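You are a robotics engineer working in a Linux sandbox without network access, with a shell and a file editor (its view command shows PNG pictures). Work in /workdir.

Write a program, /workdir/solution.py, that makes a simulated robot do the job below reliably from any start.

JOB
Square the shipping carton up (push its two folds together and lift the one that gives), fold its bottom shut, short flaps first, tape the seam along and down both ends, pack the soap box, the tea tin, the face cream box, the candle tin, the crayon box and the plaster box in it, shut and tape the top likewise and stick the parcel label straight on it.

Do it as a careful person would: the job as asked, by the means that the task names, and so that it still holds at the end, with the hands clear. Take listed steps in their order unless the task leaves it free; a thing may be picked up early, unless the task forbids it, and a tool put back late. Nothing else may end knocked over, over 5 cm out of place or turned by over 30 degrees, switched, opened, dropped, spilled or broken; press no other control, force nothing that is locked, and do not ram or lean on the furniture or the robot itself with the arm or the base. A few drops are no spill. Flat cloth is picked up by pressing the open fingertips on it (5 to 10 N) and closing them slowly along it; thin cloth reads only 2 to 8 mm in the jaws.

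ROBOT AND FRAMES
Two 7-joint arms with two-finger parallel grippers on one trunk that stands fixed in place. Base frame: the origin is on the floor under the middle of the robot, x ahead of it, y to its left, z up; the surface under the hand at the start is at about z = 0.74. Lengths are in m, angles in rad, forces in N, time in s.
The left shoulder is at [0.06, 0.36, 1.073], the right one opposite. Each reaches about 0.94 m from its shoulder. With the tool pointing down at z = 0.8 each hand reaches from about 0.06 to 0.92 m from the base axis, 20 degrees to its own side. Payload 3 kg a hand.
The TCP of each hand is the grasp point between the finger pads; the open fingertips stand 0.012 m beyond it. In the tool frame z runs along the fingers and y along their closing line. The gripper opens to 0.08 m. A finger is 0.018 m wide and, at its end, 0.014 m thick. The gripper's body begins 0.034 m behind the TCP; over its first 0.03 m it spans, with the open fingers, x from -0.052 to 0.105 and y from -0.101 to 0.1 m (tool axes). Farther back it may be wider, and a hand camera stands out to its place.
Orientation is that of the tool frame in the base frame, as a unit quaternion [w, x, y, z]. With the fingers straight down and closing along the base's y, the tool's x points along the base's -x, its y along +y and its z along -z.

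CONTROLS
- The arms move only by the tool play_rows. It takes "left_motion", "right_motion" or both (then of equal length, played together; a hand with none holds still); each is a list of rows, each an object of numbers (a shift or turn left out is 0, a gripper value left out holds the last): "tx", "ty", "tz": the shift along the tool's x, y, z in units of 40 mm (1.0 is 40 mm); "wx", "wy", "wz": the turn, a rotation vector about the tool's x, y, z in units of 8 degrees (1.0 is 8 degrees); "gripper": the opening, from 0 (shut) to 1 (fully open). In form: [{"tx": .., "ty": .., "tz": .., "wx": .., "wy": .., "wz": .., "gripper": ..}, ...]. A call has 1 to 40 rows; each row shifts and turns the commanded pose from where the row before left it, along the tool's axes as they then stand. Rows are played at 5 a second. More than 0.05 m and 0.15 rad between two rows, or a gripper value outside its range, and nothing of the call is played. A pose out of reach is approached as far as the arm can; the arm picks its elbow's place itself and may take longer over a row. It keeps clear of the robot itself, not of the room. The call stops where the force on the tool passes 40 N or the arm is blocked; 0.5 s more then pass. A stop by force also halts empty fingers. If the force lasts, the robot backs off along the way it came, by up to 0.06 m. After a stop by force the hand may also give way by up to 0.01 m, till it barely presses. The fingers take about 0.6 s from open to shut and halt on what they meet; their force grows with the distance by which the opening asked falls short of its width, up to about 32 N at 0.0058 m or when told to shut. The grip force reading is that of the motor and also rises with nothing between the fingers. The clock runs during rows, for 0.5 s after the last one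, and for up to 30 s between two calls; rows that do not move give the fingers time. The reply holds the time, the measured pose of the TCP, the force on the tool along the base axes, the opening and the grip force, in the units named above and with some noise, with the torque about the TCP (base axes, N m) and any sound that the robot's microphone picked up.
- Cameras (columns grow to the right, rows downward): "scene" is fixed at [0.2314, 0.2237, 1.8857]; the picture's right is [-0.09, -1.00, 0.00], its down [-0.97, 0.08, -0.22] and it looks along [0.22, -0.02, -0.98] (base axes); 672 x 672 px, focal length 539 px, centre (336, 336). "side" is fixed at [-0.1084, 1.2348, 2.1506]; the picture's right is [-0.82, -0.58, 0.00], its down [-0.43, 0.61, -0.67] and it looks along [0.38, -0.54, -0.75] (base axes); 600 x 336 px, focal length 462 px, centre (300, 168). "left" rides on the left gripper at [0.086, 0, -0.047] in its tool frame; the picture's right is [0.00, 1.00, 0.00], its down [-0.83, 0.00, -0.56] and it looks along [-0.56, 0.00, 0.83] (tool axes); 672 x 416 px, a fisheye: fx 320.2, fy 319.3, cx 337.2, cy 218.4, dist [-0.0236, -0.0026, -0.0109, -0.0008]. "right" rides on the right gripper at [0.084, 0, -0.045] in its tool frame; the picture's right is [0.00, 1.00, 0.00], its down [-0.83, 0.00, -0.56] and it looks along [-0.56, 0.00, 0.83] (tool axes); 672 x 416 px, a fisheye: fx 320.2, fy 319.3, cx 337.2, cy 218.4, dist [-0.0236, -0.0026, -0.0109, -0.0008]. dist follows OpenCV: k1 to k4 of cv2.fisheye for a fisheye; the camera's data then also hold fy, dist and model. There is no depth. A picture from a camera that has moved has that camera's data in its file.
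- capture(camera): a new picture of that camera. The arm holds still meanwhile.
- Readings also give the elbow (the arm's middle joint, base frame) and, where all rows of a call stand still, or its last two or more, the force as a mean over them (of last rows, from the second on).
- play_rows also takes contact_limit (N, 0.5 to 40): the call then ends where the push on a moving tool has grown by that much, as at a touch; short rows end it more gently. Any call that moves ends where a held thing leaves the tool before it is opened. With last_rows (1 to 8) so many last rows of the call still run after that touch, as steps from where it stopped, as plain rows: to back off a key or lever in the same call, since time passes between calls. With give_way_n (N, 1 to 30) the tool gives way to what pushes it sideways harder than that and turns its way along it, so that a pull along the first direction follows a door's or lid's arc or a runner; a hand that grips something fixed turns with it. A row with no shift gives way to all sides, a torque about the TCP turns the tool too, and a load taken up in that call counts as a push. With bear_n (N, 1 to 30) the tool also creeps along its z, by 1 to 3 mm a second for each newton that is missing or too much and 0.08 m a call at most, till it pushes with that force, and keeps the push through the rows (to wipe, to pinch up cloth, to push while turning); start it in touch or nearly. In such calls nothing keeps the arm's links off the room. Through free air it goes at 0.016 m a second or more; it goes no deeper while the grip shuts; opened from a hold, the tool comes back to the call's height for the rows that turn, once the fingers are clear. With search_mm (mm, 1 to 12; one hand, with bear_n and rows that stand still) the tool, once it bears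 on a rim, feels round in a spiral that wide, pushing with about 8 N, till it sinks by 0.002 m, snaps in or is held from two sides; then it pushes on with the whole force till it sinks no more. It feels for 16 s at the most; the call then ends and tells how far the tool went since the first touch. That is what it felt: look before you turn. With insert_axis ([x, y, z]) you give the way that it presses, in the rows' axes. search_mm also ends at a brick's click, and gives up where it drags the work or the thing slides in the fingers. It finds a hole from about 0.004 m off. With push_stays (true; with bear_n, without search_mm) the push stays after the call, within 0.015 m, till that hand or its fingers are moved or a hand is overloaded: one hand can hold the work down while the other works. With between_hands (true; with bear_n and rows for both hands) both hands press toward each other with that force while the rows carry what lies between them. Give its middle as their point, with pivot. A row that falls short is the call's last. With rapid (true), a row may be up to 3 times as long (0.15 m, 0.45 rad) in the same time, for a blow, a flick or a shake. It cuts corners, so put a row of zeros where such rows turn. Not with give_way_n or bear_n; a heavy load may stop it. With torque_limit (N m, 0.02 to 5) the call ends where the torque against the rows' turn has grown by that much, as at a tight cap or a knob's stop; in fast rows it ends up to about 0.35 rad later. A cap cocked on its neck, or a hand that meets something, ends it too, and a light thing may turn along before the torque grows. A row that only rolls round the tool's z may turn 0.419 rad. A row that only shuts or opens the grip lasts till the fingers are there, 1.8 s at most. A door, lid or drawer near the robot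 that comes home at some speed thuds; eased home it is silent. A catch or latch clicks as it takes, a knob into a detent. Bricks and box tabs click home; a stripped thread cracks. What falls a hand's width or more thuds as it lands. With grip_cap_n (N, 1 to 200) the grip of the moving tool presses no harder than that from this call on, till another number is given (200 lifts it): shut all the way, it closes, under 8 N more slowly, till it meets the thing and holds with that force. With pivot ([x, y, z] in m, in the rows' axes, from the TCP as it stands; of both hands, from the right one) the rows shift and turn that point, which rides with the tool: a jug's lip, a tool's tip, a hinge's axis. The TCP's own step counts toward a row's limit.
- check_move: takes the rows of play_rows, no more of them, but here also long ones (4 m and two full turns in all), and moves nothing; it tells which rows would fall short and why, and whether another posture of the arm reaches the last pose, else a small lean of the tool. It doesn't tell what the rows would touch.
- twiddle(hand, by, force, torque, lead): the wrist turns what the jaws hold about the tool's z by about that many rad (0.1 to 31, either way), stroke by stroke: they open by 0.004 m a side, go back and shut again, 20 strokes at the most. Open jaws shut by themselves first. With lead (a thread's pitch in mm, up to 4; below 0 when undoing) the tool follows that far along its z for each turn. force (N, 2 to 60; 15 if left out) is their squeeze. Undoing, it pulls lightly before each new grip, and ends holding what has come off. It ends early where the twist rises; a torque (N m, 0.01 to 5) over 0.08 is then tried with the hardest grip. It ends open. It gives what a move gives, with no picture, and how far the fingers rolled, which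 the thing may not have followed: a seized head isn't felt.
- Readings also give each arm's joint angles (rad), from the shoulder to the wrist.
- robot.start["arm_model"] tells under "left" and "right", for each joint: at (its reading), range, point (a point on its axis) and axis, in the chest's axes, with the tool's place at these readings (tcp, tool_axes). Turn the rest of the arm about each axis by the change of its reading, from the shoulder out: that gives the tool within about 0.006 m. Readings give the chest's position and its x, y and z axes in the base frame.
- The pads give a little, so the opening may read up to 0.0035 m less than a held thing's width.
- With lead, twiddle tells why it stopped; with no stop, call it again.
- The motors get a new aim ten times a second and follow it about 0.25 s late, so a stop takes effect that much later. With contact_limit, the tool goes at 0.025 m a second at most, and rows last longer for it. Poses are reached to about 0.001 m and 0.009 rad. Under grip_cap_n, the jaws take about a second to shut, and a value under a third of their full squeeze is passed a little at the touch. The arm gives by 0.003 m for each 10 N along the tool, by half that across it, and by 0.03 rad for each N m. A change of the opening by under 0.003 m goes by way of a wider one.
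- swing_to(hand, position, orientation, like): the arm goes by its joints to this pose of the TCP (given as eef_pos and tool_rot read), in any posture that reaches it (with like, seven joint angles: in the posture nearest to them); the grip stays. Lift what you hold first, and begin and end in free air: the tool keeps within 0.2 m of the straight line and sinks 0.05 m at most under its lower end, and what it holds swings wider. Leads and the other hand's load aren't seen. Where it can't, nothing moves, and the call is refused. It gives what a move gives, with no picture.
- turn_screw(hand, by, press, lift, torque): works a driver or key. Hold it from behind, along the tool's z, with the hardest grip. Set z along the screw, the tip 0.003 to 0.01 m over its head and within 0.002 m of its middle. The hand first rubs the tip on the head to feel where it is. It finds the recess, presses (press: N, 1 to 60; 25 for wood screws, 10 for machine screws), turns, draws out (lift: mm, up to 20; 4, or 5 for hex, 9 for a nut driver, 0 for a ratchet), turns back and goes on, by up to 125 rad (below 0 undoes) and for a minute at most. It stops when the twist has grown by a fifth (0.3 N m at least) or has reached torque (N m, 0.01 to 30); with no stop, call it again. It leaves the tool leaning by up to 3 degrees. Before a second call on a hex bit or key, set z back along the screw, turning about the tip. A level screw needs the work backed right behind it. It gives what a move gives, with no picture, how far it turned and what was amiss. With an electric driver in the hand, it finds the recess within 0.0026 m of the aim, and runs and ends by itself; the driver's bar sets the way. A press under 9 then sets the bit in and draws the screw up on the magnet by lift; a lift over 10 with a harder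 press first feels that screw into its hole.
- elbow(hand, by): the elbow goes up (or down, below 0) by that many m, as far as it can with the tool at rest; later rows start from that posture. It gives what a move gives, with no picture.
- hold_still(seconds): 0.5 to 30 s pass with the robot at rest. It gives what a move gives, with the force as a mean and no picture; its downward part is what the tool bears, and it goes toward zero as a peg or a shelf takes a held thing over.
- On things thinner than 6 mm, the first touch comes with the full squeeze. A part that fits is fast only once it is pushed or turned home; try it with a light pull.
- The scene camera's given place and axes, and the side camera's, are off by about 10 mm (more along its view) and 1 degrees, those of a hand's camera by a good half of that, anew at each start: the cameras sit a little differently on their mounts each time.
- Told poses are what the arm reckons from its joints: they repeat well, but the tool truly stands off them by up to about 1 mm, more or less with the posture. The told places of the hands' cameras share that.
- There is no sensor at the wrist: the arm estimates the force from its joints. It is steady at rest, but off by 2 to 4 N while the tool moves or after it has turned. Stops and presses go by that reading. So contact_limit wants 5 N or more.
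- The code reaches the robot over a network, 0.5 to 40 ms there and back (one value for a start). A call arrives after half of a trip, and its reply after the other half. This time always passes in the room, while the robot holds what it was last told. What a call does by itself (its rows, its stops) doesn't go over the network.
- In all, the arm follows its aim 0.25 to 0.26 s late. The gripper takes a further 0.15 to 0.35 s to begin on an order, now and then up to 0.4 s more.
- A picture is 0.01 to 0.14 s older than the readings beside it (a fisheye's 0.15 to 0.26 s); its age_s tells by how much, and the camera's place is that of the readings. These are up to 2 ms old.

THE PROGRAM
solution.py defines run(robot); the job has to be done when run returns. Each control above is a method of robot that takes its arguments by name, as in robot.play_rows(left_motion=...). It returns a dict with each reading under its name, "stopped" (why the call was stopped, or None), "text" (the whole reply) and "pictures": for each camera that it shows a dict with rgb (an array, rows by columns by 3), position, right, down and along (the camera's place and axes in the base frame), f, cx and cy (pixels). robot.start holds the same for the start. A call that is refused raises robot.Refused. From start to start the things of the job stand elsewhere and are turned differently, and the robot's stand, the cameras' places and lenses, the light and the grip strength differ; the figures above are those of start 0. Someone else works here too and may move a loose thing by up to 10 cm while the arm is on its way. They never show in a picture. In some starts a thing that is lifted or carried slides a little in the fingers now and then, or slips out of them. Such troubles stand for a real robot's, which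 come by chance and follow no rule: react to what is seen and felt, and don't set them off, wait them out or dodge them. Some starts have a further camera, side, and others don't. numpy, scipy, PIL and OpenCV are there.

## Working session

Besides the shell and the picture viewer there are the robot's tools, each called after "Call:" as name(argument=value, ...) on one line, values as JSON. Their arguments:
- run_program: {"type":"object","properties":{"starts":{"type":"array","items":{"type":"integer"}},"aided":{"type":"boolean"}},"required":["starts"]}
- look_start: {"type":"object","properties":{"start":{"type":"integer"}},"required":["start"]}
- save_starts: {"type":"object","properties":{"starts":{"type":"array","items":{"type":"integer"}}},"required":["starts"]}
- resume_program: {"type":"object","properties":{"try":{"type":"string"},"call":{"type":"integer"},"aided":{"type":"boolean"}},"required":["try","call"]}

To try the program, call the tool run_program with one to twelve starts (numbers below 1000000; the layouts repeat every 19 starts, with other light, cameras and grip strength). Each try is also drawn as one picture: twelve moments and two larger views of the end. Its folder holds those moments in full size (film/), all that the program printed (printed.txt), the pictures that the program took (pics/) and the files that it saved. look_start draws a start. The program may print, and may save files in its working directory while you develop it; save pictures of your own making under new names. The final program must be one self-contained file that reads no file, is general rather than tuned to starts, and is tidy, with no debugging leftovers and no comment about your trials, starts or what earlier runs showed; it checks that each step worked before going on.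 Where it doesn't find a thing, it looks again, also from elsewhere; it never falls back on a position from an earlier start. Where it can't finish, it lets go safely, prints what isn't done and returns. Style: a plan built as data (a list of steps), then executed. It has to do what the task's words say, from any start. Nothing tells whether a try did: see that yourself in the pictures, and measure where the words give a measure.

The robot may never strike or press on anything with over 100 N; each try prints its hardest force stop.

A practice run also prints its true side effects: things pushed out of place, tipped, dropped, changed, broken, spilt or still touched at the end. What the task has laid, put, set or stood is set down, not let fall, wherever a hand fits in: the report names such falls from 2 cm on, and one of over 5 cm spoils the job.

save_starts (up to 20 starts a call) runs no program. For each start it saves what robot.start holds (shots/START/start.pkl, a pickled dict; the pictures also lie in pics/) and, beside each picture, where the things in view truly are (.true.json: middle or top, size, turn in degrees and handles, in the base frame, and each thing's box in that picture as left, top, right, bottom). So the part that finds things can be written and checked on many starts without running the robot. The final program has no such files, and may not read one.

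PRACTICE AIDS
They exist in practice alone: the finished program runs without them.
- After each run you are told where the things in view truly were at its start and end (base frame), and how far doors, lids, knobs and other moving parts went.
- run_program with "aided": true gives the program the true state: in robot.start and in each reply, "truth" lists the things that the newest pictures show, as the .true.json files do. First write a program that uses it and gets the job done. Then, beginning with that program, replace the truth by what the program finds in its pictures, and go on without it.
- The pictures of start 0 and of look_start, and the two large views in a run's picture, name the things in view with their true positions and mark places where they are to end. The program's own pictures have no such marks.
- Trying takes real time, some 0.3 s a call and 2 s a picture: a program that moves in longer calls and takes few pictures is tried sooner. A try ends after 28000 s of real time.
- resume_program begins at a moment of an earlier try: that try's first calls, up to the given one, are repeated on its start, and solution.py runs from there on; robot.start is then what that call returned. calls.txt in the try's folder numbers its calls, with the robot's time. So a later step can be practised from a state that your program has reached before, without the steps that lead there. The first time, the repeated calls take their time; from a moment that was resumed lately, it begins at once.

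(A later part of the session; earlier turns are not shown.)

```bash
cd /workdir && ls && wc -l src/* dev/* && cp -r src bak/src_0410 && cat src/a_base.py src/b_arm.py
```

```text
bak
build
dev
pics
runs
shots
solution.py
src
start0
   190 src/a_base.py
   388 src/b_arm.py
   255 src/c_view.py
    77 src/d_find.py
    32 src/e_room.py
    18 src/f_eyes.py
   143 src/g_poses.py
   460 src/h_job.py
    61 dev/aid.py
    49 dev/cam.py
    50 dev/dry.py
     4 dev/dryall
    31 dev/e1.py
    32 dev/e10.py
    23 dev/e11.py
    24 dev/e12.py
    18 dev/e13.py
    17 dev/e14.py
    16 dev/e15.py
    26 dev/e16.py
    27 dev/e2.py
    37 dev/e3.py
    15 dev/e4.py
    22 dev/e5.py
    19 dev/e6.py
    28 dev/e7.py
    20 dev/e8.py
    41 dev/e9.py
    20 dev/exe.py
    43 dev/fake.py
   125 dev/found.pkl
   119 dev/kin.py
     9 dev/known.py
     2 dev/last
    19 dev/lay.py
   572 dev/layouts.pkl
     3 dev/lg
   150 dev/lib0.py
     6 dev/load.py
    18 dev/mont.py
     9 dev/res
     7 dev/sub.py
    33 dev/wrap.py
    78 dev/x1.py
  3336 total
"""Sets up a flat shipping carton, tapes its bottom, packs it, tapes its top and labels it.

The file has four parts: geometry, motion (Arm, Rig), sight (View, Eyes) and the job, whose
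steps are listed in PLAN at the end.  Poses are 4 x 4 matrices in the base frame, lengths are
in metres, and angles are in degrees except for joint angles.
"""
import itertools
import math
from collections import namedtuple

import cv2
import numpy as np
from scipy.ndimage import maximum_filter1d
from scipy.optimize import least_squares
from scipy.spatial.transform import Rotation

# ---------------------------------------------------------------------------- geometry

X, Y, Z = np.eye(3)
HANDS = ("left", "right")
inv, norm = np.linalg.inv, np.linalg.norm


class Trouble(Exception):
    """A step did not come out as it should."""


def vec(*values):
    return np.array(values, float)


def unit(v):
    return v / norm(v, axis=-1, keepdims=True)


def sin(angle):
    return np.sin(np.radians(angle))


def cos(angle):
    return np.cos(np.radians(angle))


def pose(position=(0, 0, 0), rotation=np.eye(3)):
    matrix = np.eye(4)
    matrix[:3, :3], matrix[:3, 3] = rotation, position
    return matrix


def shift(x=0.0, y=0.0, z=0.0):
    return pose((x, y, z))


def lifted(frame, by):
    return shift(z=by) @ frame


def turn(axis, angle):
    return pose(rotation=cv2.Rodrigues(axis * math.radians(angle))[0])


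def level(x, y, z, yaw):
    """An upright frame, turned about the vertical."""
    return shift(x, y, z) @ turn(Z, yaw)


def axes(z, x):
    """The frame with this z axis whose x axis lies nearest to x."""
    z = unit(z)
    x = unit(x - z * (x @ z))
    return pose(rotation=np.column_stack([x, np.cross(z, x), z]))


def yaw_of(frame):
    return math.degrees(math.atan2(frame[1, 0], frame[0, 0]))


def wrap(angle, period=360):
    return (angle + period / 2) % period - period / 2


def apply(frame, points):
    return np.asarray(points) @ frame[:3, :3].T + frame[:3, 3]


def apart(a, b):
    """The distance and the angle between two poses."""
    cosine = (np.trace(a[:3, :3].T @ b[:3, :3]) - 1) / 2
    return norm(a[:3, 3] - b[:3, 3]), math.degrees(math.acos(np.clip(cosine, -1, 1)))


def between(a, b, share):
    swing = Rotation.from_matrix(a[:3, :3].T @ b[:3, :3]).as_rotvec()
    return pose(a[:3, 3] + share * (b[:3, 3] - a[:3, 3]),
                a[:3, :3] @ Rotation.from_rotvec(swing * share).as_matrix())


def sweep(start, end, step):
    """Evenly spaced values from start to end, no farther apart than step."""
    return np.linspace(start, end, math.ceil(abs(end - start) / step) + 1)


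class Box:
    """A solid between two corners of a frame."""

    def __init__(self, frame, low, high):
        low, high = vec(*low), vec(*high)
        self.frame, self.half = frame @ pose((low + high) / 2), np.abs(high - low) / 2

    def local(self, points):
        return (points - self.frame[:3, 3]) @ self.frame[:3, :3]

    def distance(self, points):
        beyond = np.abs(self.local(points)) - self.half
        return norm(np.maximum(beyond, 0), axis=-1) + np.minimum(beyond.max(-1), 0)

    def hides(self, eye, points):
        """Which of the points lie behind this box, as seen from the eye."""
        start, half = self.local(eye), np.maximum(self.half - 0.0012, 0.0002)
        way = self.local(points) - start + 1e-12
        a, b = (-half - start) / way, (half - start) / way
        enters, leaves = np.minimum(a, b).max(-1), np.maximum(a, b).min(-1)
        return (enters < leaves) & (enters < 1) & (leaves > 0)


class Drum(Box):
    """The upright cylinder inside a box."""

    def distance(self, points):
        local = self.local(points)
        beyond = np.stack([norm(local[..., :2], axis=-1), np.abs(local[..., 2])], -1) - self.half[1:]
        return norm(np.maximum(beyond, 0), axis=-1) + np.minimum(beyond.max(-1), 0)


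# ---------------------------------------------------------------------------- the things

TABLE = 0.74
TABLE_DEPTH, TABLE_WIDTH = 0.76, 1.2
TRAY_FLOOR = TABLE + 0.004

# The carton's inside.  Its frames have x along its length and y across it.
LENGTH, WIDTH, HEIGHT, CARD = 0.24, 0.17, 0.102, 0.0035
FLAT_TOP = 0.0125
LABEL_LENGTH, LABEL_WIDTH, FEEDER_TOP = 0.114, 0.076, TABLE + 0.075

# A pair of flaps: their outward direction, their hinges' distance from the middle and height
# over the rim, their length, half their width, and the place of the first of them in SIDES.
Flaps = namedtuple("Flaps", "out hinge height length half first")
SHORT = Flaps(X, (LENGTH + CARD) / 2, -0.004, 0.0815, 0.082, 0)
LONG = Flaps(Y, (WIDTH + CARD) / 2, 0.0, 0.085, 0.12, 2)
SIDES = ((SHORT, -1), (SHORT, 1), (LONG, -1), (LONG, 1))
UPRIGHT_RIM = TABLE + CARD / 2 + HEIGHT
UPTURNED_RIM = TABLE + LONG.length + HEIGHT
FLOOR = TABLE + 0.0075


class Carton(namedtuple("Carton", "frame skew upper lower")):
    """The opened carton: the middle of its upper rim, how far it is out of square, and how far
    the upper and lower flaps are folded inward, in the order of SIDES."""

    def panels(self):
        """Wall, upper and lower flap of each side: a frame on its hinge, half its width, its length."""
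        across = vec(sin(self.skew), cos(self.skew), 0)
        for (flaps, side), upper, lower in zip(SIDES, self.upper, self.lower):
            out, along = (X, across) if flaps is SHORT else (across, -X)
            wall = self.frame @ pose(side * flaps.hinge * out + flaps.height * Z) @ axes(Z, side * along)
            foot = wall @ shift(z=-HEIGHT - 2 * flaps.height)
            yield foot, SHORT.hinge + LONG.hinge - flaps.hinge, HEIGHT + 2 * flaps.height
            yield wall @ turn(X, -upper), flaps.half, flaps.length
            yield foot @ turn(X, lower - 180), flaps.half, flaps.length

    def boxes(self):
        return [Box(frame, (-half, -CARD / 2, 0), (half, CARD / 2, length)) for frame, half, length in self.panels()]


# The tape gun's frame: the middle of its handle, x toward the roller, z up as it lies.
GUN_HEIGHT = TABLE + 0.029
ROLL, ROLL_RADIUS, CORE_RADIUS = vec(0.130, 0.026, 0.024), 0.054, 0.037
ROLLER, ROLLER_RADIUS = vec(0.235, -0.033, 0), 0.012
BLADE = vec(0.2255, -0.006, 0)

# What is packed; row and side give its place along and across the carton.
Item = namedtuple("Item", "name colour size round row side")
SOAP = Item("soap box", "yellow", (0.075, 0.048, 0.028), False, -1, -1)
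TEA = Item("tea tin", "green", (0.050, 0.050, 0.042), True, 1, 1)
CREAM = Item("face cream box", "pink", (0.048, 0.048, 0.042), False, -1, 1)
CANDLE = Item("candle tin", "purple", (0.052, 0.052, 0.034), True, 0, 1)
CRAYONS = Item("crayon box", "orange", (0.078, 0.045, 0.020), False, 1, -1)
PLASTERS = Item("plaster box", "blue", (0.070, 0.044, 0.026), False, 0, -1)
ITEMS = (SOAP, TEA, CREAM, CANDLE, CRAYONS, PLASTERS)


# ---------------------------------------------------------------------------- motion

TIP, FINGER_WIDTH, FINGER, OPEN = 0.012, 0.018, 0.014, 0.08
DOWN = axes(-Z, -X)
ROW_TIME, TOP_SPEED, TOP_SPIN = 0.2, 0.24, 42


def other(hand):
    return HANDS[hand == "left"]


def beads(a, b, radius):
    """Balls (x, y, z, radius) in a row; the robot and its load are modelled by these."""
    count = int(norm(np.subtract(a, b)) / radius * 1.2) + 2
    return [(*centre, radius) for centre in np.linspace(a, b, count)]


def placed(frame, balls):
    return np.column_stack([apply(frame, balls[:, :3]), balls[:, 3]])


def clearance(balls, boxes):
    return np.min([(box.distance(balls[..., :3]) - balls[..., 3]).min(-1) for box in boxes], axis=0)


def spacing(one, two):
    a, b = one[..., :, None, :], two[..., None, :, :]
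    return (norm(a[..., :3] - b[..., :3], axis=-1) - a[..., 3] - b[..., 3]).min((-1, -2))


def hand_balls(opening=OPEN):
    fingers = [(0, side * (opening / 2 + y), z, radius) for side in (-1, 1)
               for y, z, radius in ((0.007, 0.002, 0.011), (0.016, -0.02, 0.013))]
    return np.array(fingers + beads((0, -0.08, -0.056), (0, 0.08, -0.056), 0.024)
                    + beads((0, -0.075, -0.08), (0, 0.075, -0.08), 0.031)
                    + [(-0.034, 0, -0.064, 0.024), (0.089, 0, -0.057, 0.017), (0.052, 0, -0.082, 0.014)])


def steps(start, path, speed=TOP_SPEED, spin=TOP_SPIN):
    """The poses, one for each row, that lead from start through the path."""
    return [between(a, b, share) for a, b in zip([start, *path], path)
            for share in np.linspace(0, 1, row_count(a, b, speed, spin) + 1)[1:]]


def row_count(a, b, speed, spin):
    distance, angle = apart(a, b)
    return max(1, math.ceil(max(distance / speed, angle / spin) / ROW_TIME - 1e-6))


class Arm:
    """A model of one arm, to foresee its joints.  Joints come as arrays of n postures by 7."""

    JOINTS = ((0, 0, 0), (0, 0, -90), (0, 0.316, 90), (0.0825, 0, 90),
              (-0.0825, 0.384, -90), (0, 0, 90), (0.088, 0, 90), (0, 0.207, 0))
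    EASY = vec(-0.5, 0, 2.2, 0, 1.2)
    LINKS = (beads((0, 0, -0.3), (0, 0, -0.05), 0.07),
             beads((0, 0, -0.07), (0, 0, 0.07), 0.06) + beads((0, -0.07, 0.03), (0, -0.16, 0), 0.06),
             beads((0, 0, -0.14), (0, 0, -0.07), 0.06) + beads((0.03, 0.03, -0.04), (0.08, 0.05, 0), 0.056),
             beads((0, 0, -0.06), (0, 0, 0.06), 0.056) + beads((-0.04, 0.04, 0.03), (-0.0825, 0.1, 0), 0.056),
             beads((0, 0, -0.28), (0, 0, -0.21), 0.056) + beads((0, 0.06, -0.17), (0, 0.085, -0.05), 0.032)
             + beads((0, 0.04, 0), (0, 0.075, 0), 0.058),
             beads((0, 0, -0.01), (0, 0, 0.015), 0.048) + beads((0.088, 0.04, 0), (0.088, -0.015, 0), 0.045),
             beads((0, 0, 0.03), (0, 0, 0.075), 0.043) + beads((0.03, 0.03, 0.082), (0.05, 0.05, 0.082), 0.024))

    def __init__(self, hand, model, chest):
        self.mirror = m = 1 if hand == "right" else -1
        self.signs = vec(m, 1, m, -1, m, -1, m)
        self.zeros = vec(0, 0, 0, 0, 0, 4, m, 4 - m) * math.pi / 4
        self.low, self.high = np.transpose(model["range"])
        self.shoulder = vec(*chest) + model["point"][0]
        self.offsets = [turn(X, twist) @ shift(a, 0, d) for a, d, twist in self.JOINTS]
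        self.shape = np.concatenate([link * (vec(1, 1, m, 1) if k % 2 else vec(1, m, 1, 1))
                                     for k, link in enumerate(self.LINKS)])
        self.owner = [k for k, link in enumerate(self.LINKS) for _ in link]

    def frames(self, joints):
        angles = np.pad(joints * self.signs, ((0, 0), (0, 1))) + self.zeros
        spins = np.tile(np.eye(4), angles.shape + (1, 1))
        spins[..., 0, 0] = spins[..., 1, 1] = np.cos(angles)
        spins[..., 1, 0], spins[..., 0, 1] = np.sin(angles), -np.sin(angles)
        frame = pose(self.shoulder)
        for k, offset in enumerate(self.offsets):
            spins[:, k] = frame = frame @ offset @ spins[:, k]
        return spins

    def balls(self, joints, carried=np.zeros((0, 4))):
        """The links, and with them what is carried in the tool's frame."""
        shape = np.concatenate([self.shape, carried])
        frames = self.frames(joints)[:, self.owner + [7] * len(carried)]
        centres = np.einsum("nkij,kj->nki", frames[..., :3, :3], shape[:, :3]) + frames[..., :3, 3]
        return np.concatenate([centres, np.broadcast_to(shape[:, 3:], centres.shape[:2] + (1,))], -1)

    def margin(self, joints):
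        return np.minimum(joints - self.low, self.high - joints).min(-1)

    def follow(self, joints, path):
        """The joints along a path, when they move as little as they can, and the worst miss."""
        trail, miss = [], np.zeros(len(joints))
        for goal in path:
            for _ in range(3):
                frames = self.frames(joints)
                tool, spin = frames[:, 7], frames[:, :7, :3, 2] * self.signs[:, None]
                twist = goal[:3, :3] @ tool[:, :3, :3].transpose(0, 2, 1)
                twist = (twist - twist.transpose(0, 2, 1))[:, (2, 0, 1), (1, 2, 0)] / 2
                error = np.concatenate([goal[:3, 3] - tool[:, :3, 3], twist], 1)
                rates = np.concatenate([np.cross(spin, tool[:, None, :3, 3] - frames[:, :7, :3, 3]), spin], 2)
                for _ in range(2):
                    damped = rates.transpose(0, 2, 1) @ rates + 1e-4 * np.eye(6)
                    change = (rates @ np.linalg.solve(damped, error[..., None]))[..., 0]
                    rates[(joints + change < self.low) | (joints + change > self.high)] = 0
                change /= np.maximum(1, np.abs(change).max(1, keepdims=True) / 0.4)
                joints = np.clip(joints + change, self.low, self.high)
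            miss = np.maximum(miss, norm(error, axis=1))
            trail.append(joints)
        return np.array(trail), miss

    def postures(self, tool):
        """Postures all round the elbow's circle that put the tool at this pose."""
        m, z = self.mirror, tool[:3, 2]
        q7 = np.linspace(self.low[6], self.high[6], 400)
        x6 = -np.cos(q7)[:, None] * tool[:3, 0] + np.sin(m * q7)[:, None] * tool[:3, 1]
        wrist = tool[:3, 3] - 0.207 * z - 0.088 * x6 - self.shoulder
        span, way = norm(wrist, axis=1), unit(wrist)
        upper, fore = math.hypot(0.316, 0.0825), math.hypot(0.384, 0.0825)
        found = []
        with np.errstate(invalid="ignore"):
            at_wrist, at_shoulder = (np.arccos((a * a + span ** 2 - b * b) / (2 * a * span)) + math.asin(0.0825 / a)
                                     for a, b in ((fore, upper), (upper, fore)))
            aside, ahead = (way * x6).sum(1), way @ z
            for flip in (1, -1):
                q6 = np.arctan2(aside, ahead) + flip * np.arccos(np.cos(at_wrist) / np.hypot(aside, ahead))
                z5 = np.cos(q6)[:, None] * z + np.sin(q6)[:, None] * x6
                z4, z6 = unit(np.cross(way, z5)), np.cross(x6, z)
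                z3 = np.cos(at_shoulder)[:, None] * way - np.sin(at_shoulder)[:, None] * np.cross(z4, way)
                q5 = np.arctan2((np.cross(z4, z6) * z5).sum(1), (z4 * z6).sum(1))
                for lean in (1, -1):
                    q1 = np.arctan2(lean * z3[:, 1], lean * z3[:, 0])
                    z2 = np.column_stack([-np.sin(q1), np.cos(q1), 0 * q1])
                    q3 = np.arctan2((np.cross(z2, z4) * z3).sum(1), (z2 * z4).sum(1))
                    found.append(np.column_stack([m * q1, lean * np.arccos(z3[:, 2]), m * q3,
                                                  at_wrist + at_shoulder, m * q5, q6, q7]))
            found = np.concatenate(found)
            return found[(self.margin(found) > 0) & (np.abs(found[:, 2]) < 1.6)]


# How a hand gets somewhere: rows, swings to postures, more rows; the joints foreseen on the way
# and at each pose of the work that follows.
Way = namedtuple("Way", "strain before swings after trail work")


class Rig:
    """Moves the hands through poses given in the base frame."""

    def __init__(self, robot):
        self.robot, self.reply = robot, robot.start
        self.arms = {h: Arm(h, robot.start["arm_model"][h], robot.start["chest position"]) for h in HANDS}
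        self.aim = {hand: self.tool(hand) for hand in HANDS}
        self.load = {hand: np.zeros((0, 4)) for hand in HANDS}
        self.room = {"table": [Box(shift(z=TABLE), (-0.3, -1, -0.2), (1.3, 1.5, 0))]}
        self.heard = []

    def tool(self, hand):
        w, x, y, z = self.reply[hand + "_tool_rot"]
        return pose(self.reply[hand + "_eef_pos"], Rotation.from_quat([x, y, z, w]).as_matrix())

    def joints(self, hand):
        return np.array([self.reply[hand + "_joint angles"]])

    def force(self, hand):
        return vec(*self.reply[hand + "_force"])

    def torque(self, hand):
        return vec(*self.reply[hand + "_torque"])

    def opening(self, hand):
        return self.reply[hand + "_opening"]

    def boxes(self, but=()):
        return [box for name, boxes in self.room.items() if name not in but for box in boxes]

    def carried(self, hand):
        return np.concatenate([hand_balls(self.opening(hand)), self.load[hand]])

    def body(self, hand, joints=None):
        return self.arms[hand].balls(self.joints(hand) if joints is None else joints, self.carried(hand))

    def note(self, reply):
        self.reply = reply
        for text in reply["text"].splitlines():
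            if text.startswith("heard:"):
                self.heard += text[6:].replace(",", " ").split()

    def wait(self, seconds=0.5):
        self.note(self.robot.hold_still(seconds=seconds))

    def jaws(self, hand, opening):
        self.note(self.robot.play_rows(**{hand + "_motion": [{"gripper": min(opening / OPEN, 1)}]}))
        return self.opening(hand)

    def play(self, poses, jaws=None, **options):
        """Plays a row for each pose.  False if it ended at a touch that was asked for."""
        count = max(map(len, poses.values()))
        for first in range(0, count, 40):
            motions = {}
            for hand, path in poses.items():
                rows = motions[hand + "_motion"] = []
                for k in range(first, min(first + 40, count)):
                    goal = path[min(k, len(path) - 1)]
                    step, self.aim[hand] = inv(self.aim[hand]) @ goal, goal
                    values = np.r_[step[:3, 3] / 0.04, Rotation.from_matrix(step[:3, :3]).as_rotvec(True) / 8]
                    rows.append(dict(zip(("tx", "ty", "tz", "wx", "wy", "wz"), values.tolist())))
                    if jaws and hand in jaws:
                        rows[-1]["gripper"] = min(jaws[hand] / OPEN, 1)
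            self.note(self.robot.play_rows(**motions, **options))
            short = any(apart(self.tool(hand), self.aim[hand])[0] > 0.025 for hand in poses)
            if self.reply["stopped"] or short:
                self.aim.update({hand: self.tool(hand) for hand in poses})
                if "contact_limit" in options:
                    return False
                raise Trouble(self.reply["stopped"] or "an arm fell short of its aim")
        return True

    def go(self, left=None, right=None, speed=TOP_SPEED, spin=TOP_SPIN, jaws=None, **options):
        """Moves straight from pose to pose; two hands keep in step."""
        paths = {hand: list(np.reshape(path, (-1, 4, 4)))
                 for hand, path in zip(HANDS, (left, right)) if path is not None}
        poses = {hand: [self.aim[hand]] for hand in paths}
        for k in range(max(map(len, paths.values()))):
            legs = {hand: (poses[hand][-1], path[min(k, len(path) - 1)]) for hand, path in paths.items()}
            count = max(row_count(a, b, speed, spin) for a, b in legs.values())
            for hand, (a, b) in legs.items():
                poses[hand] += [between(a, b, (n + 1) / count) for n in range(count)]
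        return self.play({hand: path[1:] for hand, path in poses.items()}, jaws, **options)

    def rise(self, *hands, by=0.06, **options):
        self.go(**{hand: shift(z=by) @ self.aim[hand] for hand in hands}, **options)

    def reach(self, left=None, right=None, jaws=None):
        """Brings the hands through free air to where their paths begin, in postures that suit the paths."""
        paths = {hand: list(np.reshape(path, (-1, 4, 4)))
                 for hand, path in zip(HANDS, (left, right)) if path is not None}
        ways = {}
        for hand in [*paths, *paths][:2 * len(paths) - 1]:
            if hand not in ways or ways[other(hand)].strain > 0.1:
                work = ways[other(hand)].work if ways else None if len(paths) == 2 else self.joints(other(hand))
                ways[hand] = self.way(hand, paths[hand], len(paths) == 1, work)
        groups = [tuple(ways)]
        if len(ways) == 2:
            one, two = (self.body(hand, ways[hand].trail) for hand in HANDS)
            times = np.arange(max(len(one), len(two)))
            together = spacing(one[np.minimum(times, len(one) - 1)], two[np.minimum(times, len(two) - 1)])
            if together.min() < min(0.03, *together[[0, -1]]) - 0.005 or any(w.swings for w in ways.values()):
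                left_first = min(spacing(one, two[0]).min(), spacing(one[-1], two).min())
                right_first = min(spacing(one[0], two).min(), spacing(one, two[-1]).min())
                groups = [("left",), ("right",)][::1 if left_first > right_first else -1]
        for hand, way in ways.items():
            if way.strain > 0.6:
                raise Trouble(f"the {hand} arm finds no clear way")
        for group in groups:
            if any(ways[hand].before for hand in group):
                self.play({hand: ways[hand].before for hand in group}, jaws)
            for hand in group:
                for posture in ways[hand].swings:
                    self.swing(hand, posture)
                if ways[hand].after:
                    self.play({hand: ways[hand].after}, jaws)
        for hand, path in paths.items():
            if apart(self.tool(hand), path[0])[0] > 0.005:
                self.wait()
            if apart(self.tool(hand), path[0])[0] > 0.005:
                self.aim[hand] = self.tool(hand)
                self.go(**{hand: path[0]})

    def swing(self, hand, posture, splits=2):
        """Goes to a posture by the joints, in parts if it is too far for one swing."""
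        goal = self.arms[hand].frames(posture[None])[0, 7]
        x, y, z, w = Rotation.from_matrix(goal[:3, :3]).as_quat().tolist()
        try:
            self.note(self.robot.swing_to(hand=hand, position=goal[:3, 3].tolist(), orientation=[w, x, y, z],
                                          like=posture.tolist()))
        except self.robot.Refused as refusal:
            if not splits:
                raise Trouble(str(refusal)) from refusal
            self.swing(hand, (self.joints(hand)[0] + posture) / 2, splits - 1)
            self.swing(hand, posture, splits - 1)
        self.aim[hand] = self.tool(hand) if self.reply["stopped"] else goal
        if self.reply["stopped"]:
            raise Trouble(self.reply["stopped"])

    def strain(self, hand, trail, miss):
        """For each of n trails: 0 if it is followed well clear of the joints' ends and of the room."""
        arm = self.arms[hand]
        links = arm.balls(trail.reshape(-1, 7))[:, len(arm.LINKS[0]) + 4:]
        room, carton = (clearance(links, boxes).reshape(trail.shape[:2]).min(0)
                        for boxes in (self.boxes(but=("carton",)), self.room.get("carton") or self.room["table"]))
        return (50 * np.maximum(miss - 0.002, 0) + np.maximum(0.1 - arm.margin(trail).min(0), 0)
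                + 10 * np.maximum(0.02 - room, 0) + 8 * np.clip(0.015 - carton, 0, 0.03))

    def easiest(self, hand, paths, costs=None):
        """Of several paths, which may have costs of their own, the one that suits the arm best."""
        arm, best = self.arms[hand], (np.inf, None)
        costs = np.add(costs or 0, [apart(self.aim[hand], path[0])[1] / 3000 for path in paths])
        for k in np.argsort(costs):
            ends = arm.postures(paths[k][0]) if costs[k] < best[0] else []
            if len(ends):
                trails = arm.follow(ends[::len(ends) // 20 + 1], steps(paths[k][0], paths[k]))
                best = min(best, (costs[k] + self.strain(hand, *trails).min(), k))
        if best[1] is None:
            raise Trouble(f"the {hand} arm does not reach")
        return paths[best[1]]

    def crowding(self, hand, balls, alone):
        """0 if the balls, given along a way, keep clear of the room and of a hand that stays."""
        gaps = [clearance(balls[:, -len(self.carried(hand)):], self.boxes())]
        if alone:
            gaps.append(spacing(balls, self.body(other(hand))[0]))
        return 10 * sum(max(min(0.025, *gap[[0, -1]]) - 0.003 - gap.min(), 0) for gap in gaps)

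    def jostling(self, hand, work, other_work):
        """0 if, at work, each arm's links keep clear of the other arm and its hand."""
        if other_work is None:
            return 0
        times = np.arange(max(len(work), len(other_work)))
        one, two = (self.body(h, joints)[np.minimum(times, len(joints) - 1)]
                    for h, joints in ((hand, work), (other(hand), other_work)))
        links = len(self.arms[hand].shape)
        gap = spacing(one[:, :links], two).min()
        if len(other_work) > 1:
            gap = min(gap, spacing(one, two[:, :links]).min())
        return min(10 * max(0.02 - gap, 0), 0.4)

    def way(self, hand, path, alone, other_work):
        """The plainest way to the path's beginning that leaves the arm fit for the path."""
        arm, start, goal, now = self.arms[hand], self.aim[hand], path[0], self.joints(hand)
        marks = np.cumsum([len(steps(a, [b])) for a, b in zip([goal, *path], path)])
        marks, path, best = marks - marks[-1] - 1, steps(goal, path), Way(np.inf, *[None] * 5)
        for route in self.routes(start, goal):
            rows = steps(start, route)
            sweeps = np.array([placed(row, self.carried(hand)) for row in [start, *rows]])
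            if self.crowding(hand, sweeps, alone) > min(best.strain, 0.3):
                continue
            trail, miss = arm.follow(now, [start] + rows + path)
            there, work = trail[:len(rows) + 1, 0], trail[marks, 0]
            strain = (self.strain(hand, trail[len(rows) // 3:], miss)[0] + max(abs(there[-1, 2]) - 1.2, 0)
                      + self.crowding(hand, self.body(hand, there), alone) + self.jostling(hand, work, other_work))
            if strain < best.strain - 0.01:
                best = Way(strain, rows, [], [], there, work)
            if strain < 0.03:
                return best
        for lift, tidy in itertools.product((0, 0.08, 0.16), (0, 0.6)):
            up, down = steps(start, [lifted(start, lift)]), steps(lifted(goal, lift), [goal])
            ends = arm.postures(lifted(goal, lift))
            if best.strain < 0.1 or not len(ends):
                continue
            ends, rising = ends[::len(ends) // 60 + 1], arm.follow(now, up)[0]
            trail, miss = arm.follow(ends, down + path)
            middles = (rising[-1] + ends) / 2
            middles[:, 1:6] += tidy * (Arm.EASY - middles[:, 1:6])
            swings = np.concatenate([np.linspace(rising[-1], middles, 8), np.linspace(middles, ends, 8)[1:]])
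            strains = (self.strain(hand, np.concatenate([swings[3:], trail]), miss) + 0.03 + tidy / 30
                       + 0.02 * np.abs(trail[..., 2]).max(0) + 0.005 * norm(ends - now, axis=1))
            for k in np.argsort(strains)[:20]:
                if strains[k] < best.strain - 0.01:
                    there = np.concatenate([now, rising[:, 0], swings[:, k], trail[:len(down), k]])
                    strain = (strains[k] + self.crowding(hand, self.body(hand, there), alone)
                              + self.jostling(hand, trail[marks, k], other_work))
                    if strain < best.strain - 0.01:
                        best = Way(strain, up if lift else [], [middles[k], ends[k]][not tidy:], down, there, trail[marks, k])
        if best.work is None:
            raise Trouble(f"the {hand} arm does not reach")
        return best

    @staticmethod
    def routes(start, goal):
        """Straight, then ever higher, then drawn in toward the robot; turning either way round."""
        spin = Rotation.from_matrix(goal[:3, :3] @ start[:3, :3].T).as_rotvec(True)[2]
        rounds = [0, -math.copysign(360, spin)][:1 + (abs(spin) > 50)]
        top = max(start[2, 3], goal[2, 3])
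        for rise, draw in ((None, 0), (0, 0), (0.07, 0), (0.14, 0), (0.04, 0.12), (0.22, 0)):
            a, b = (end if rise is None else shift(z=top + rise - end[2, 3]) @ end for end in (start, goal))
            for extra in rounds:
                middle = [between(a, b, share) for share in (1 / 3, 2 / 3)]
                middle = [pose(m[:3, 3] - draw * X, turn(Z, extra * (k + 1) / 3)[:3, :3] @ m[:3, :3])
                          for k, m in enumerate(middle) if extra or draw]
                route = [start, a, *middle, b, goal]
                yield [to for at, to in zip(route, route[1:]) if not np.allclose(at, to)] or [goal]
```

```bash
cd /workdir && cat src/g_poses.py
```

```text
# ---------------------------------------------------------------------------- the hands' poses
# Each is given in the frame of the thing worked on; side is -1 or 1 along the axis in question.


def fingertip(point, facing, x=0.0, y=0.0):
    """The pose that has the spot (x, y) of the plane through the fingertips' ends at point."""
    return pose(point) @ facing @ shift(-x, -y, -TIP)


def drag_pose(hand, flat):
    """In the base frame: a hand that leans to its own side, with its fingertips on the flat carton."""
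    own, point = (1, (-0.03, 0, 0.011)) if hand == "left" else (-1, (0.19, 0, FLAT_TOP))
    return fingertip(apply(flat, point), turn(X, -15 * own) @ axes(-Z, own * Y), x=FINGER_WIDTH / 2)


def stop_pose(press):
    """The left hand, with the edges of its fingertips against the lower layer of the left fold."""
    return fingertip((press - LENGTH / 2, 0, 0.0028), turn(Y, -10) @ DOWN, x=-FINGER_WIDTH / 2)


def raise_pose(angle, under, press=None):
    """The right hand, when the short walls stand at angle.

    The outer finger pushes and lifts the right fold, with its tip this far under the crease;
    the inner fingertip bears on the top once that is over 0.0104.  On the way up the left wall
    meets the left hand's body, which shifts the carton to the right.
    """
    slide = np.interp(angle, (55, 90), (0, 0.021))
    if press is None:
        press = np.interp(angle, (2, 8, 20, 40, 88, 100), (0.004, 0.011, 0.009, 0.005, 0.005, 0.002))
    beyond = max(CARD * sin(angle) - 0.001, 0) * (under > CARD) - under * min(cos(angle), 0) / sin(angle)
    point = (LENGTH / 2 + slide + WIDTH * cos(angle) + beyond - press, 0, CARD + WIDTH * sin(angle) - under)
    return fingertip(point, turn(Y, 10) @ axes(-Z, -Y), y=-OPEN / 2)


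def squeeze_pose(side, half, swing):
    """Open fingertips on a wall; both hands swing about the x axis to tumble the carton."""
    facing = turn(X, swing) @ turn(Y, 40 * side) @ axes(-Z, side * X)
    return fingertip(side * half * X, facing, x=-FINGER_WIDTH / 2)


def flap_point(flaps, side, angle, radius, outside=0.0):
    """A point on the middle line of a flap that is folded inward by angle."""
    out = side * flaps.out
    return (out * (flaps.hinge - radius * sin(angle) + outside * cos(angle))
            + Z * (flaps.height + radius * cos(angle) + outside * sin(angle)))


def nudge_point(flaps, side, angle, radius):
    """Where the tip of an upright finger is that holds a flap at angle from outside."""
    if angle >= 0:
        return flap_point(flaps, side, angle, radius, CARD / 2)
    return flap_point(flaps, side, angle, flaps.length, CARD / 2) - (flaps.length - radius) * Z


def bend_pose(hand, flaps, side, angle, inward):
    """An open hand whose inner finger folds a flap inward, or draws it outward.

    At a short flap it leans to its own side, and turns its camera clear of the long flap there.
    """
    own = 1 if hand == "left" else -1
    facing = turn(X, -18 * own) @ turn(Z, -8 * own * side) @ axes(-Z, own * Y) if flaps is SHORT else DOWN
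    if inward:
        point = nudge_point(flaps, side, angle, np.interp(angle, (0, 60, 90, 135), (0.058, 0.04, 0.032, 0.036)))
        finger = OPEN / 2 + np.interp(angle, (85, 100), (FINGER, 0))
    else:
        point, finger = flap_point(flaps, side, angle, 0.055, -CARD / 2), OPEN / 2
    return fingertip(point, facing, y=-side * math.copysign(finger, facing[:3, 1] @ flaps.out))


def pin_pose():
    """The left hand, leaning away, with a finger on the end of each short flap."""
    return fingertip((0, -0.01, -0.002), turn(X, -35) @ axes(-Z, -Y), x=-FINGER_WIDTH / 2)


def push_pose(angle):
    """The shut right hand, leaning, on the edge and at last on the face of the right long flap."""
    lower = -0.005 if angle <= 45 else 0.012
    return fingertip(flap_point(LONG, -1, angle, 0.079 - lower, CARD / 2) + 0.078 * X,
                     turn(X, 45 - 0.6 * min(angle, 0)) @ axes(-Z, X), y=lower)


def hold_pose(angle):
    """The open left hand folds the left long flap with one finger, and ends with one on each flap."""
    finger = np.interp(angle, (75, 90), (0.03, 0.03 + FINGER / 2))
    radius = np.interp(angle, (0, 60), (0.062, 0.05))
    return fingertip(nudge_point(LONG, 1, angle, radius) - 0.06 * X, DOWN, y=finger)


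def brace_pose():
    """The left hand, leaning away, on the far flap beside the tape's track."""
    return fingertip((0, 0.072, CARD / 2), turn(X, -40) @ axes(-Z, Y), x=FINGER_WIDTH / 2)


GUN_GRIP, GUN_SAG = shift(0.04, 0, -0.016) @ DOWN, 3
GUN_BALLS = np.array(beads((-0.045, 0, 0), (0.06, 0, 0), 0.02) + beads((0.18, -0.01, 0), ROLLER, 0.026)
                     + [(*point, 0.028) for point in disc(ROLL * (1, 1, 0), 0.03)[::6]])


def gun_pose(x, z, lean, wring=0):
    """The right hand when the gun's roller is at (x, 0, z) and it leans toward -x, the way it runs.

    Wringing the hand further than the gun can follow presses the roller on a wall.
    """
    gun = shift(x, 0, z) @ turn(Y, -lean) @ axes(-Y, -Z) @ pose(-ROLLER)
    return gun @ GUN_GRIP @ turn(Z, -wring) @ turn(Y, -GUN_SAG)


def gun_track(*stations):
    return np.array([gun_pose(*station) for station in stations])


TAPE_APPROACH = gun_track((0.150, 0.04, -22), (0.146, -0.03, -29), (0.142, -0.042, -34))
TAPE_CLIMB = gun_track((0.134, -0.042, -35, -4), (0.134, -0.012, -32, -8), (0.134, 0, -22, -9),
                       (0.131, 0.009, -8, -9), (0.120, 0.011, 0, -7), (0.10, 0.010, -2, -4))
TAPE_FAR_HALF = gun_track((0.08, 0.009, -8, -2), (0.05, 0.009, -17, -1), (0.02, 0.009, -25))
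TAPE_NEAR_HALF = gun_track(*((0.02 - 0.147 * k, 0.010, 72 * k - 25) for k in sweep(0.08, 1, 0.08)))
TAPE_CORNER = gun_track(*((-0.134 - beyond, 0.002, 49) for beyond in sweep(0, 0.02, 0.005)))
TAPE_DESCENT = gun_track((-0.135, -0.003, 55, 4), (-0.135, -0.056, 55, 13))
TAPE_CUT = gun_track((-0.135, -0.056, 45, 13), (-0.138, -0.053, 37, 13), (-0.140, -0.050, 32, 13))
TAPE_LEAVE = gun_track((-0.16, -0.05, 32, 9), (-0.165, 0.04, 22, 6))
TAPE_TRACK = np.concatenate([TAPE_APPROACH, TAPE_CLIMB, TAPE_FAR_HALF, TAPE_NEAR_HALF,
                             TAPE_CORNER[:2], TAPE_DESCENT, TAPE_CUT, TAPE_LEAVE])


def look_pose(target, bearing, slope, distance):
    """The hand whose camera faces along bearing and slope, and has the target above its fingers."""
    facing = turn(Z, bearing) @ turn(Y, slope - 64) @ DOWN
    eye = target - distance * vec(cos(bearing) * cos(slope), sin(bearing) * cos(slope), -sin(slope))
    return pose(eye) @ facing @ shift(-0.085, 0, 0.046)


def item_pose(item, x, z, lean=0):
    """The left hand over an item's line in the carton: x and lean toward its end, z above the floor.

    The hand fills the carton's length, so it keeps near the middle, and is pitched so that its
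    camera clears the left wall.
    """
    across, pitch = (0.030, 26) if item.side > 0 else (-0.029, -3)
    return (shift(x * item.row, across, FLOOR - UPRIGHT_RIM + z) @ turn(Y, -lean * item.row)
            @ turn(X, pitch) @ axes(-Z, Y))
```

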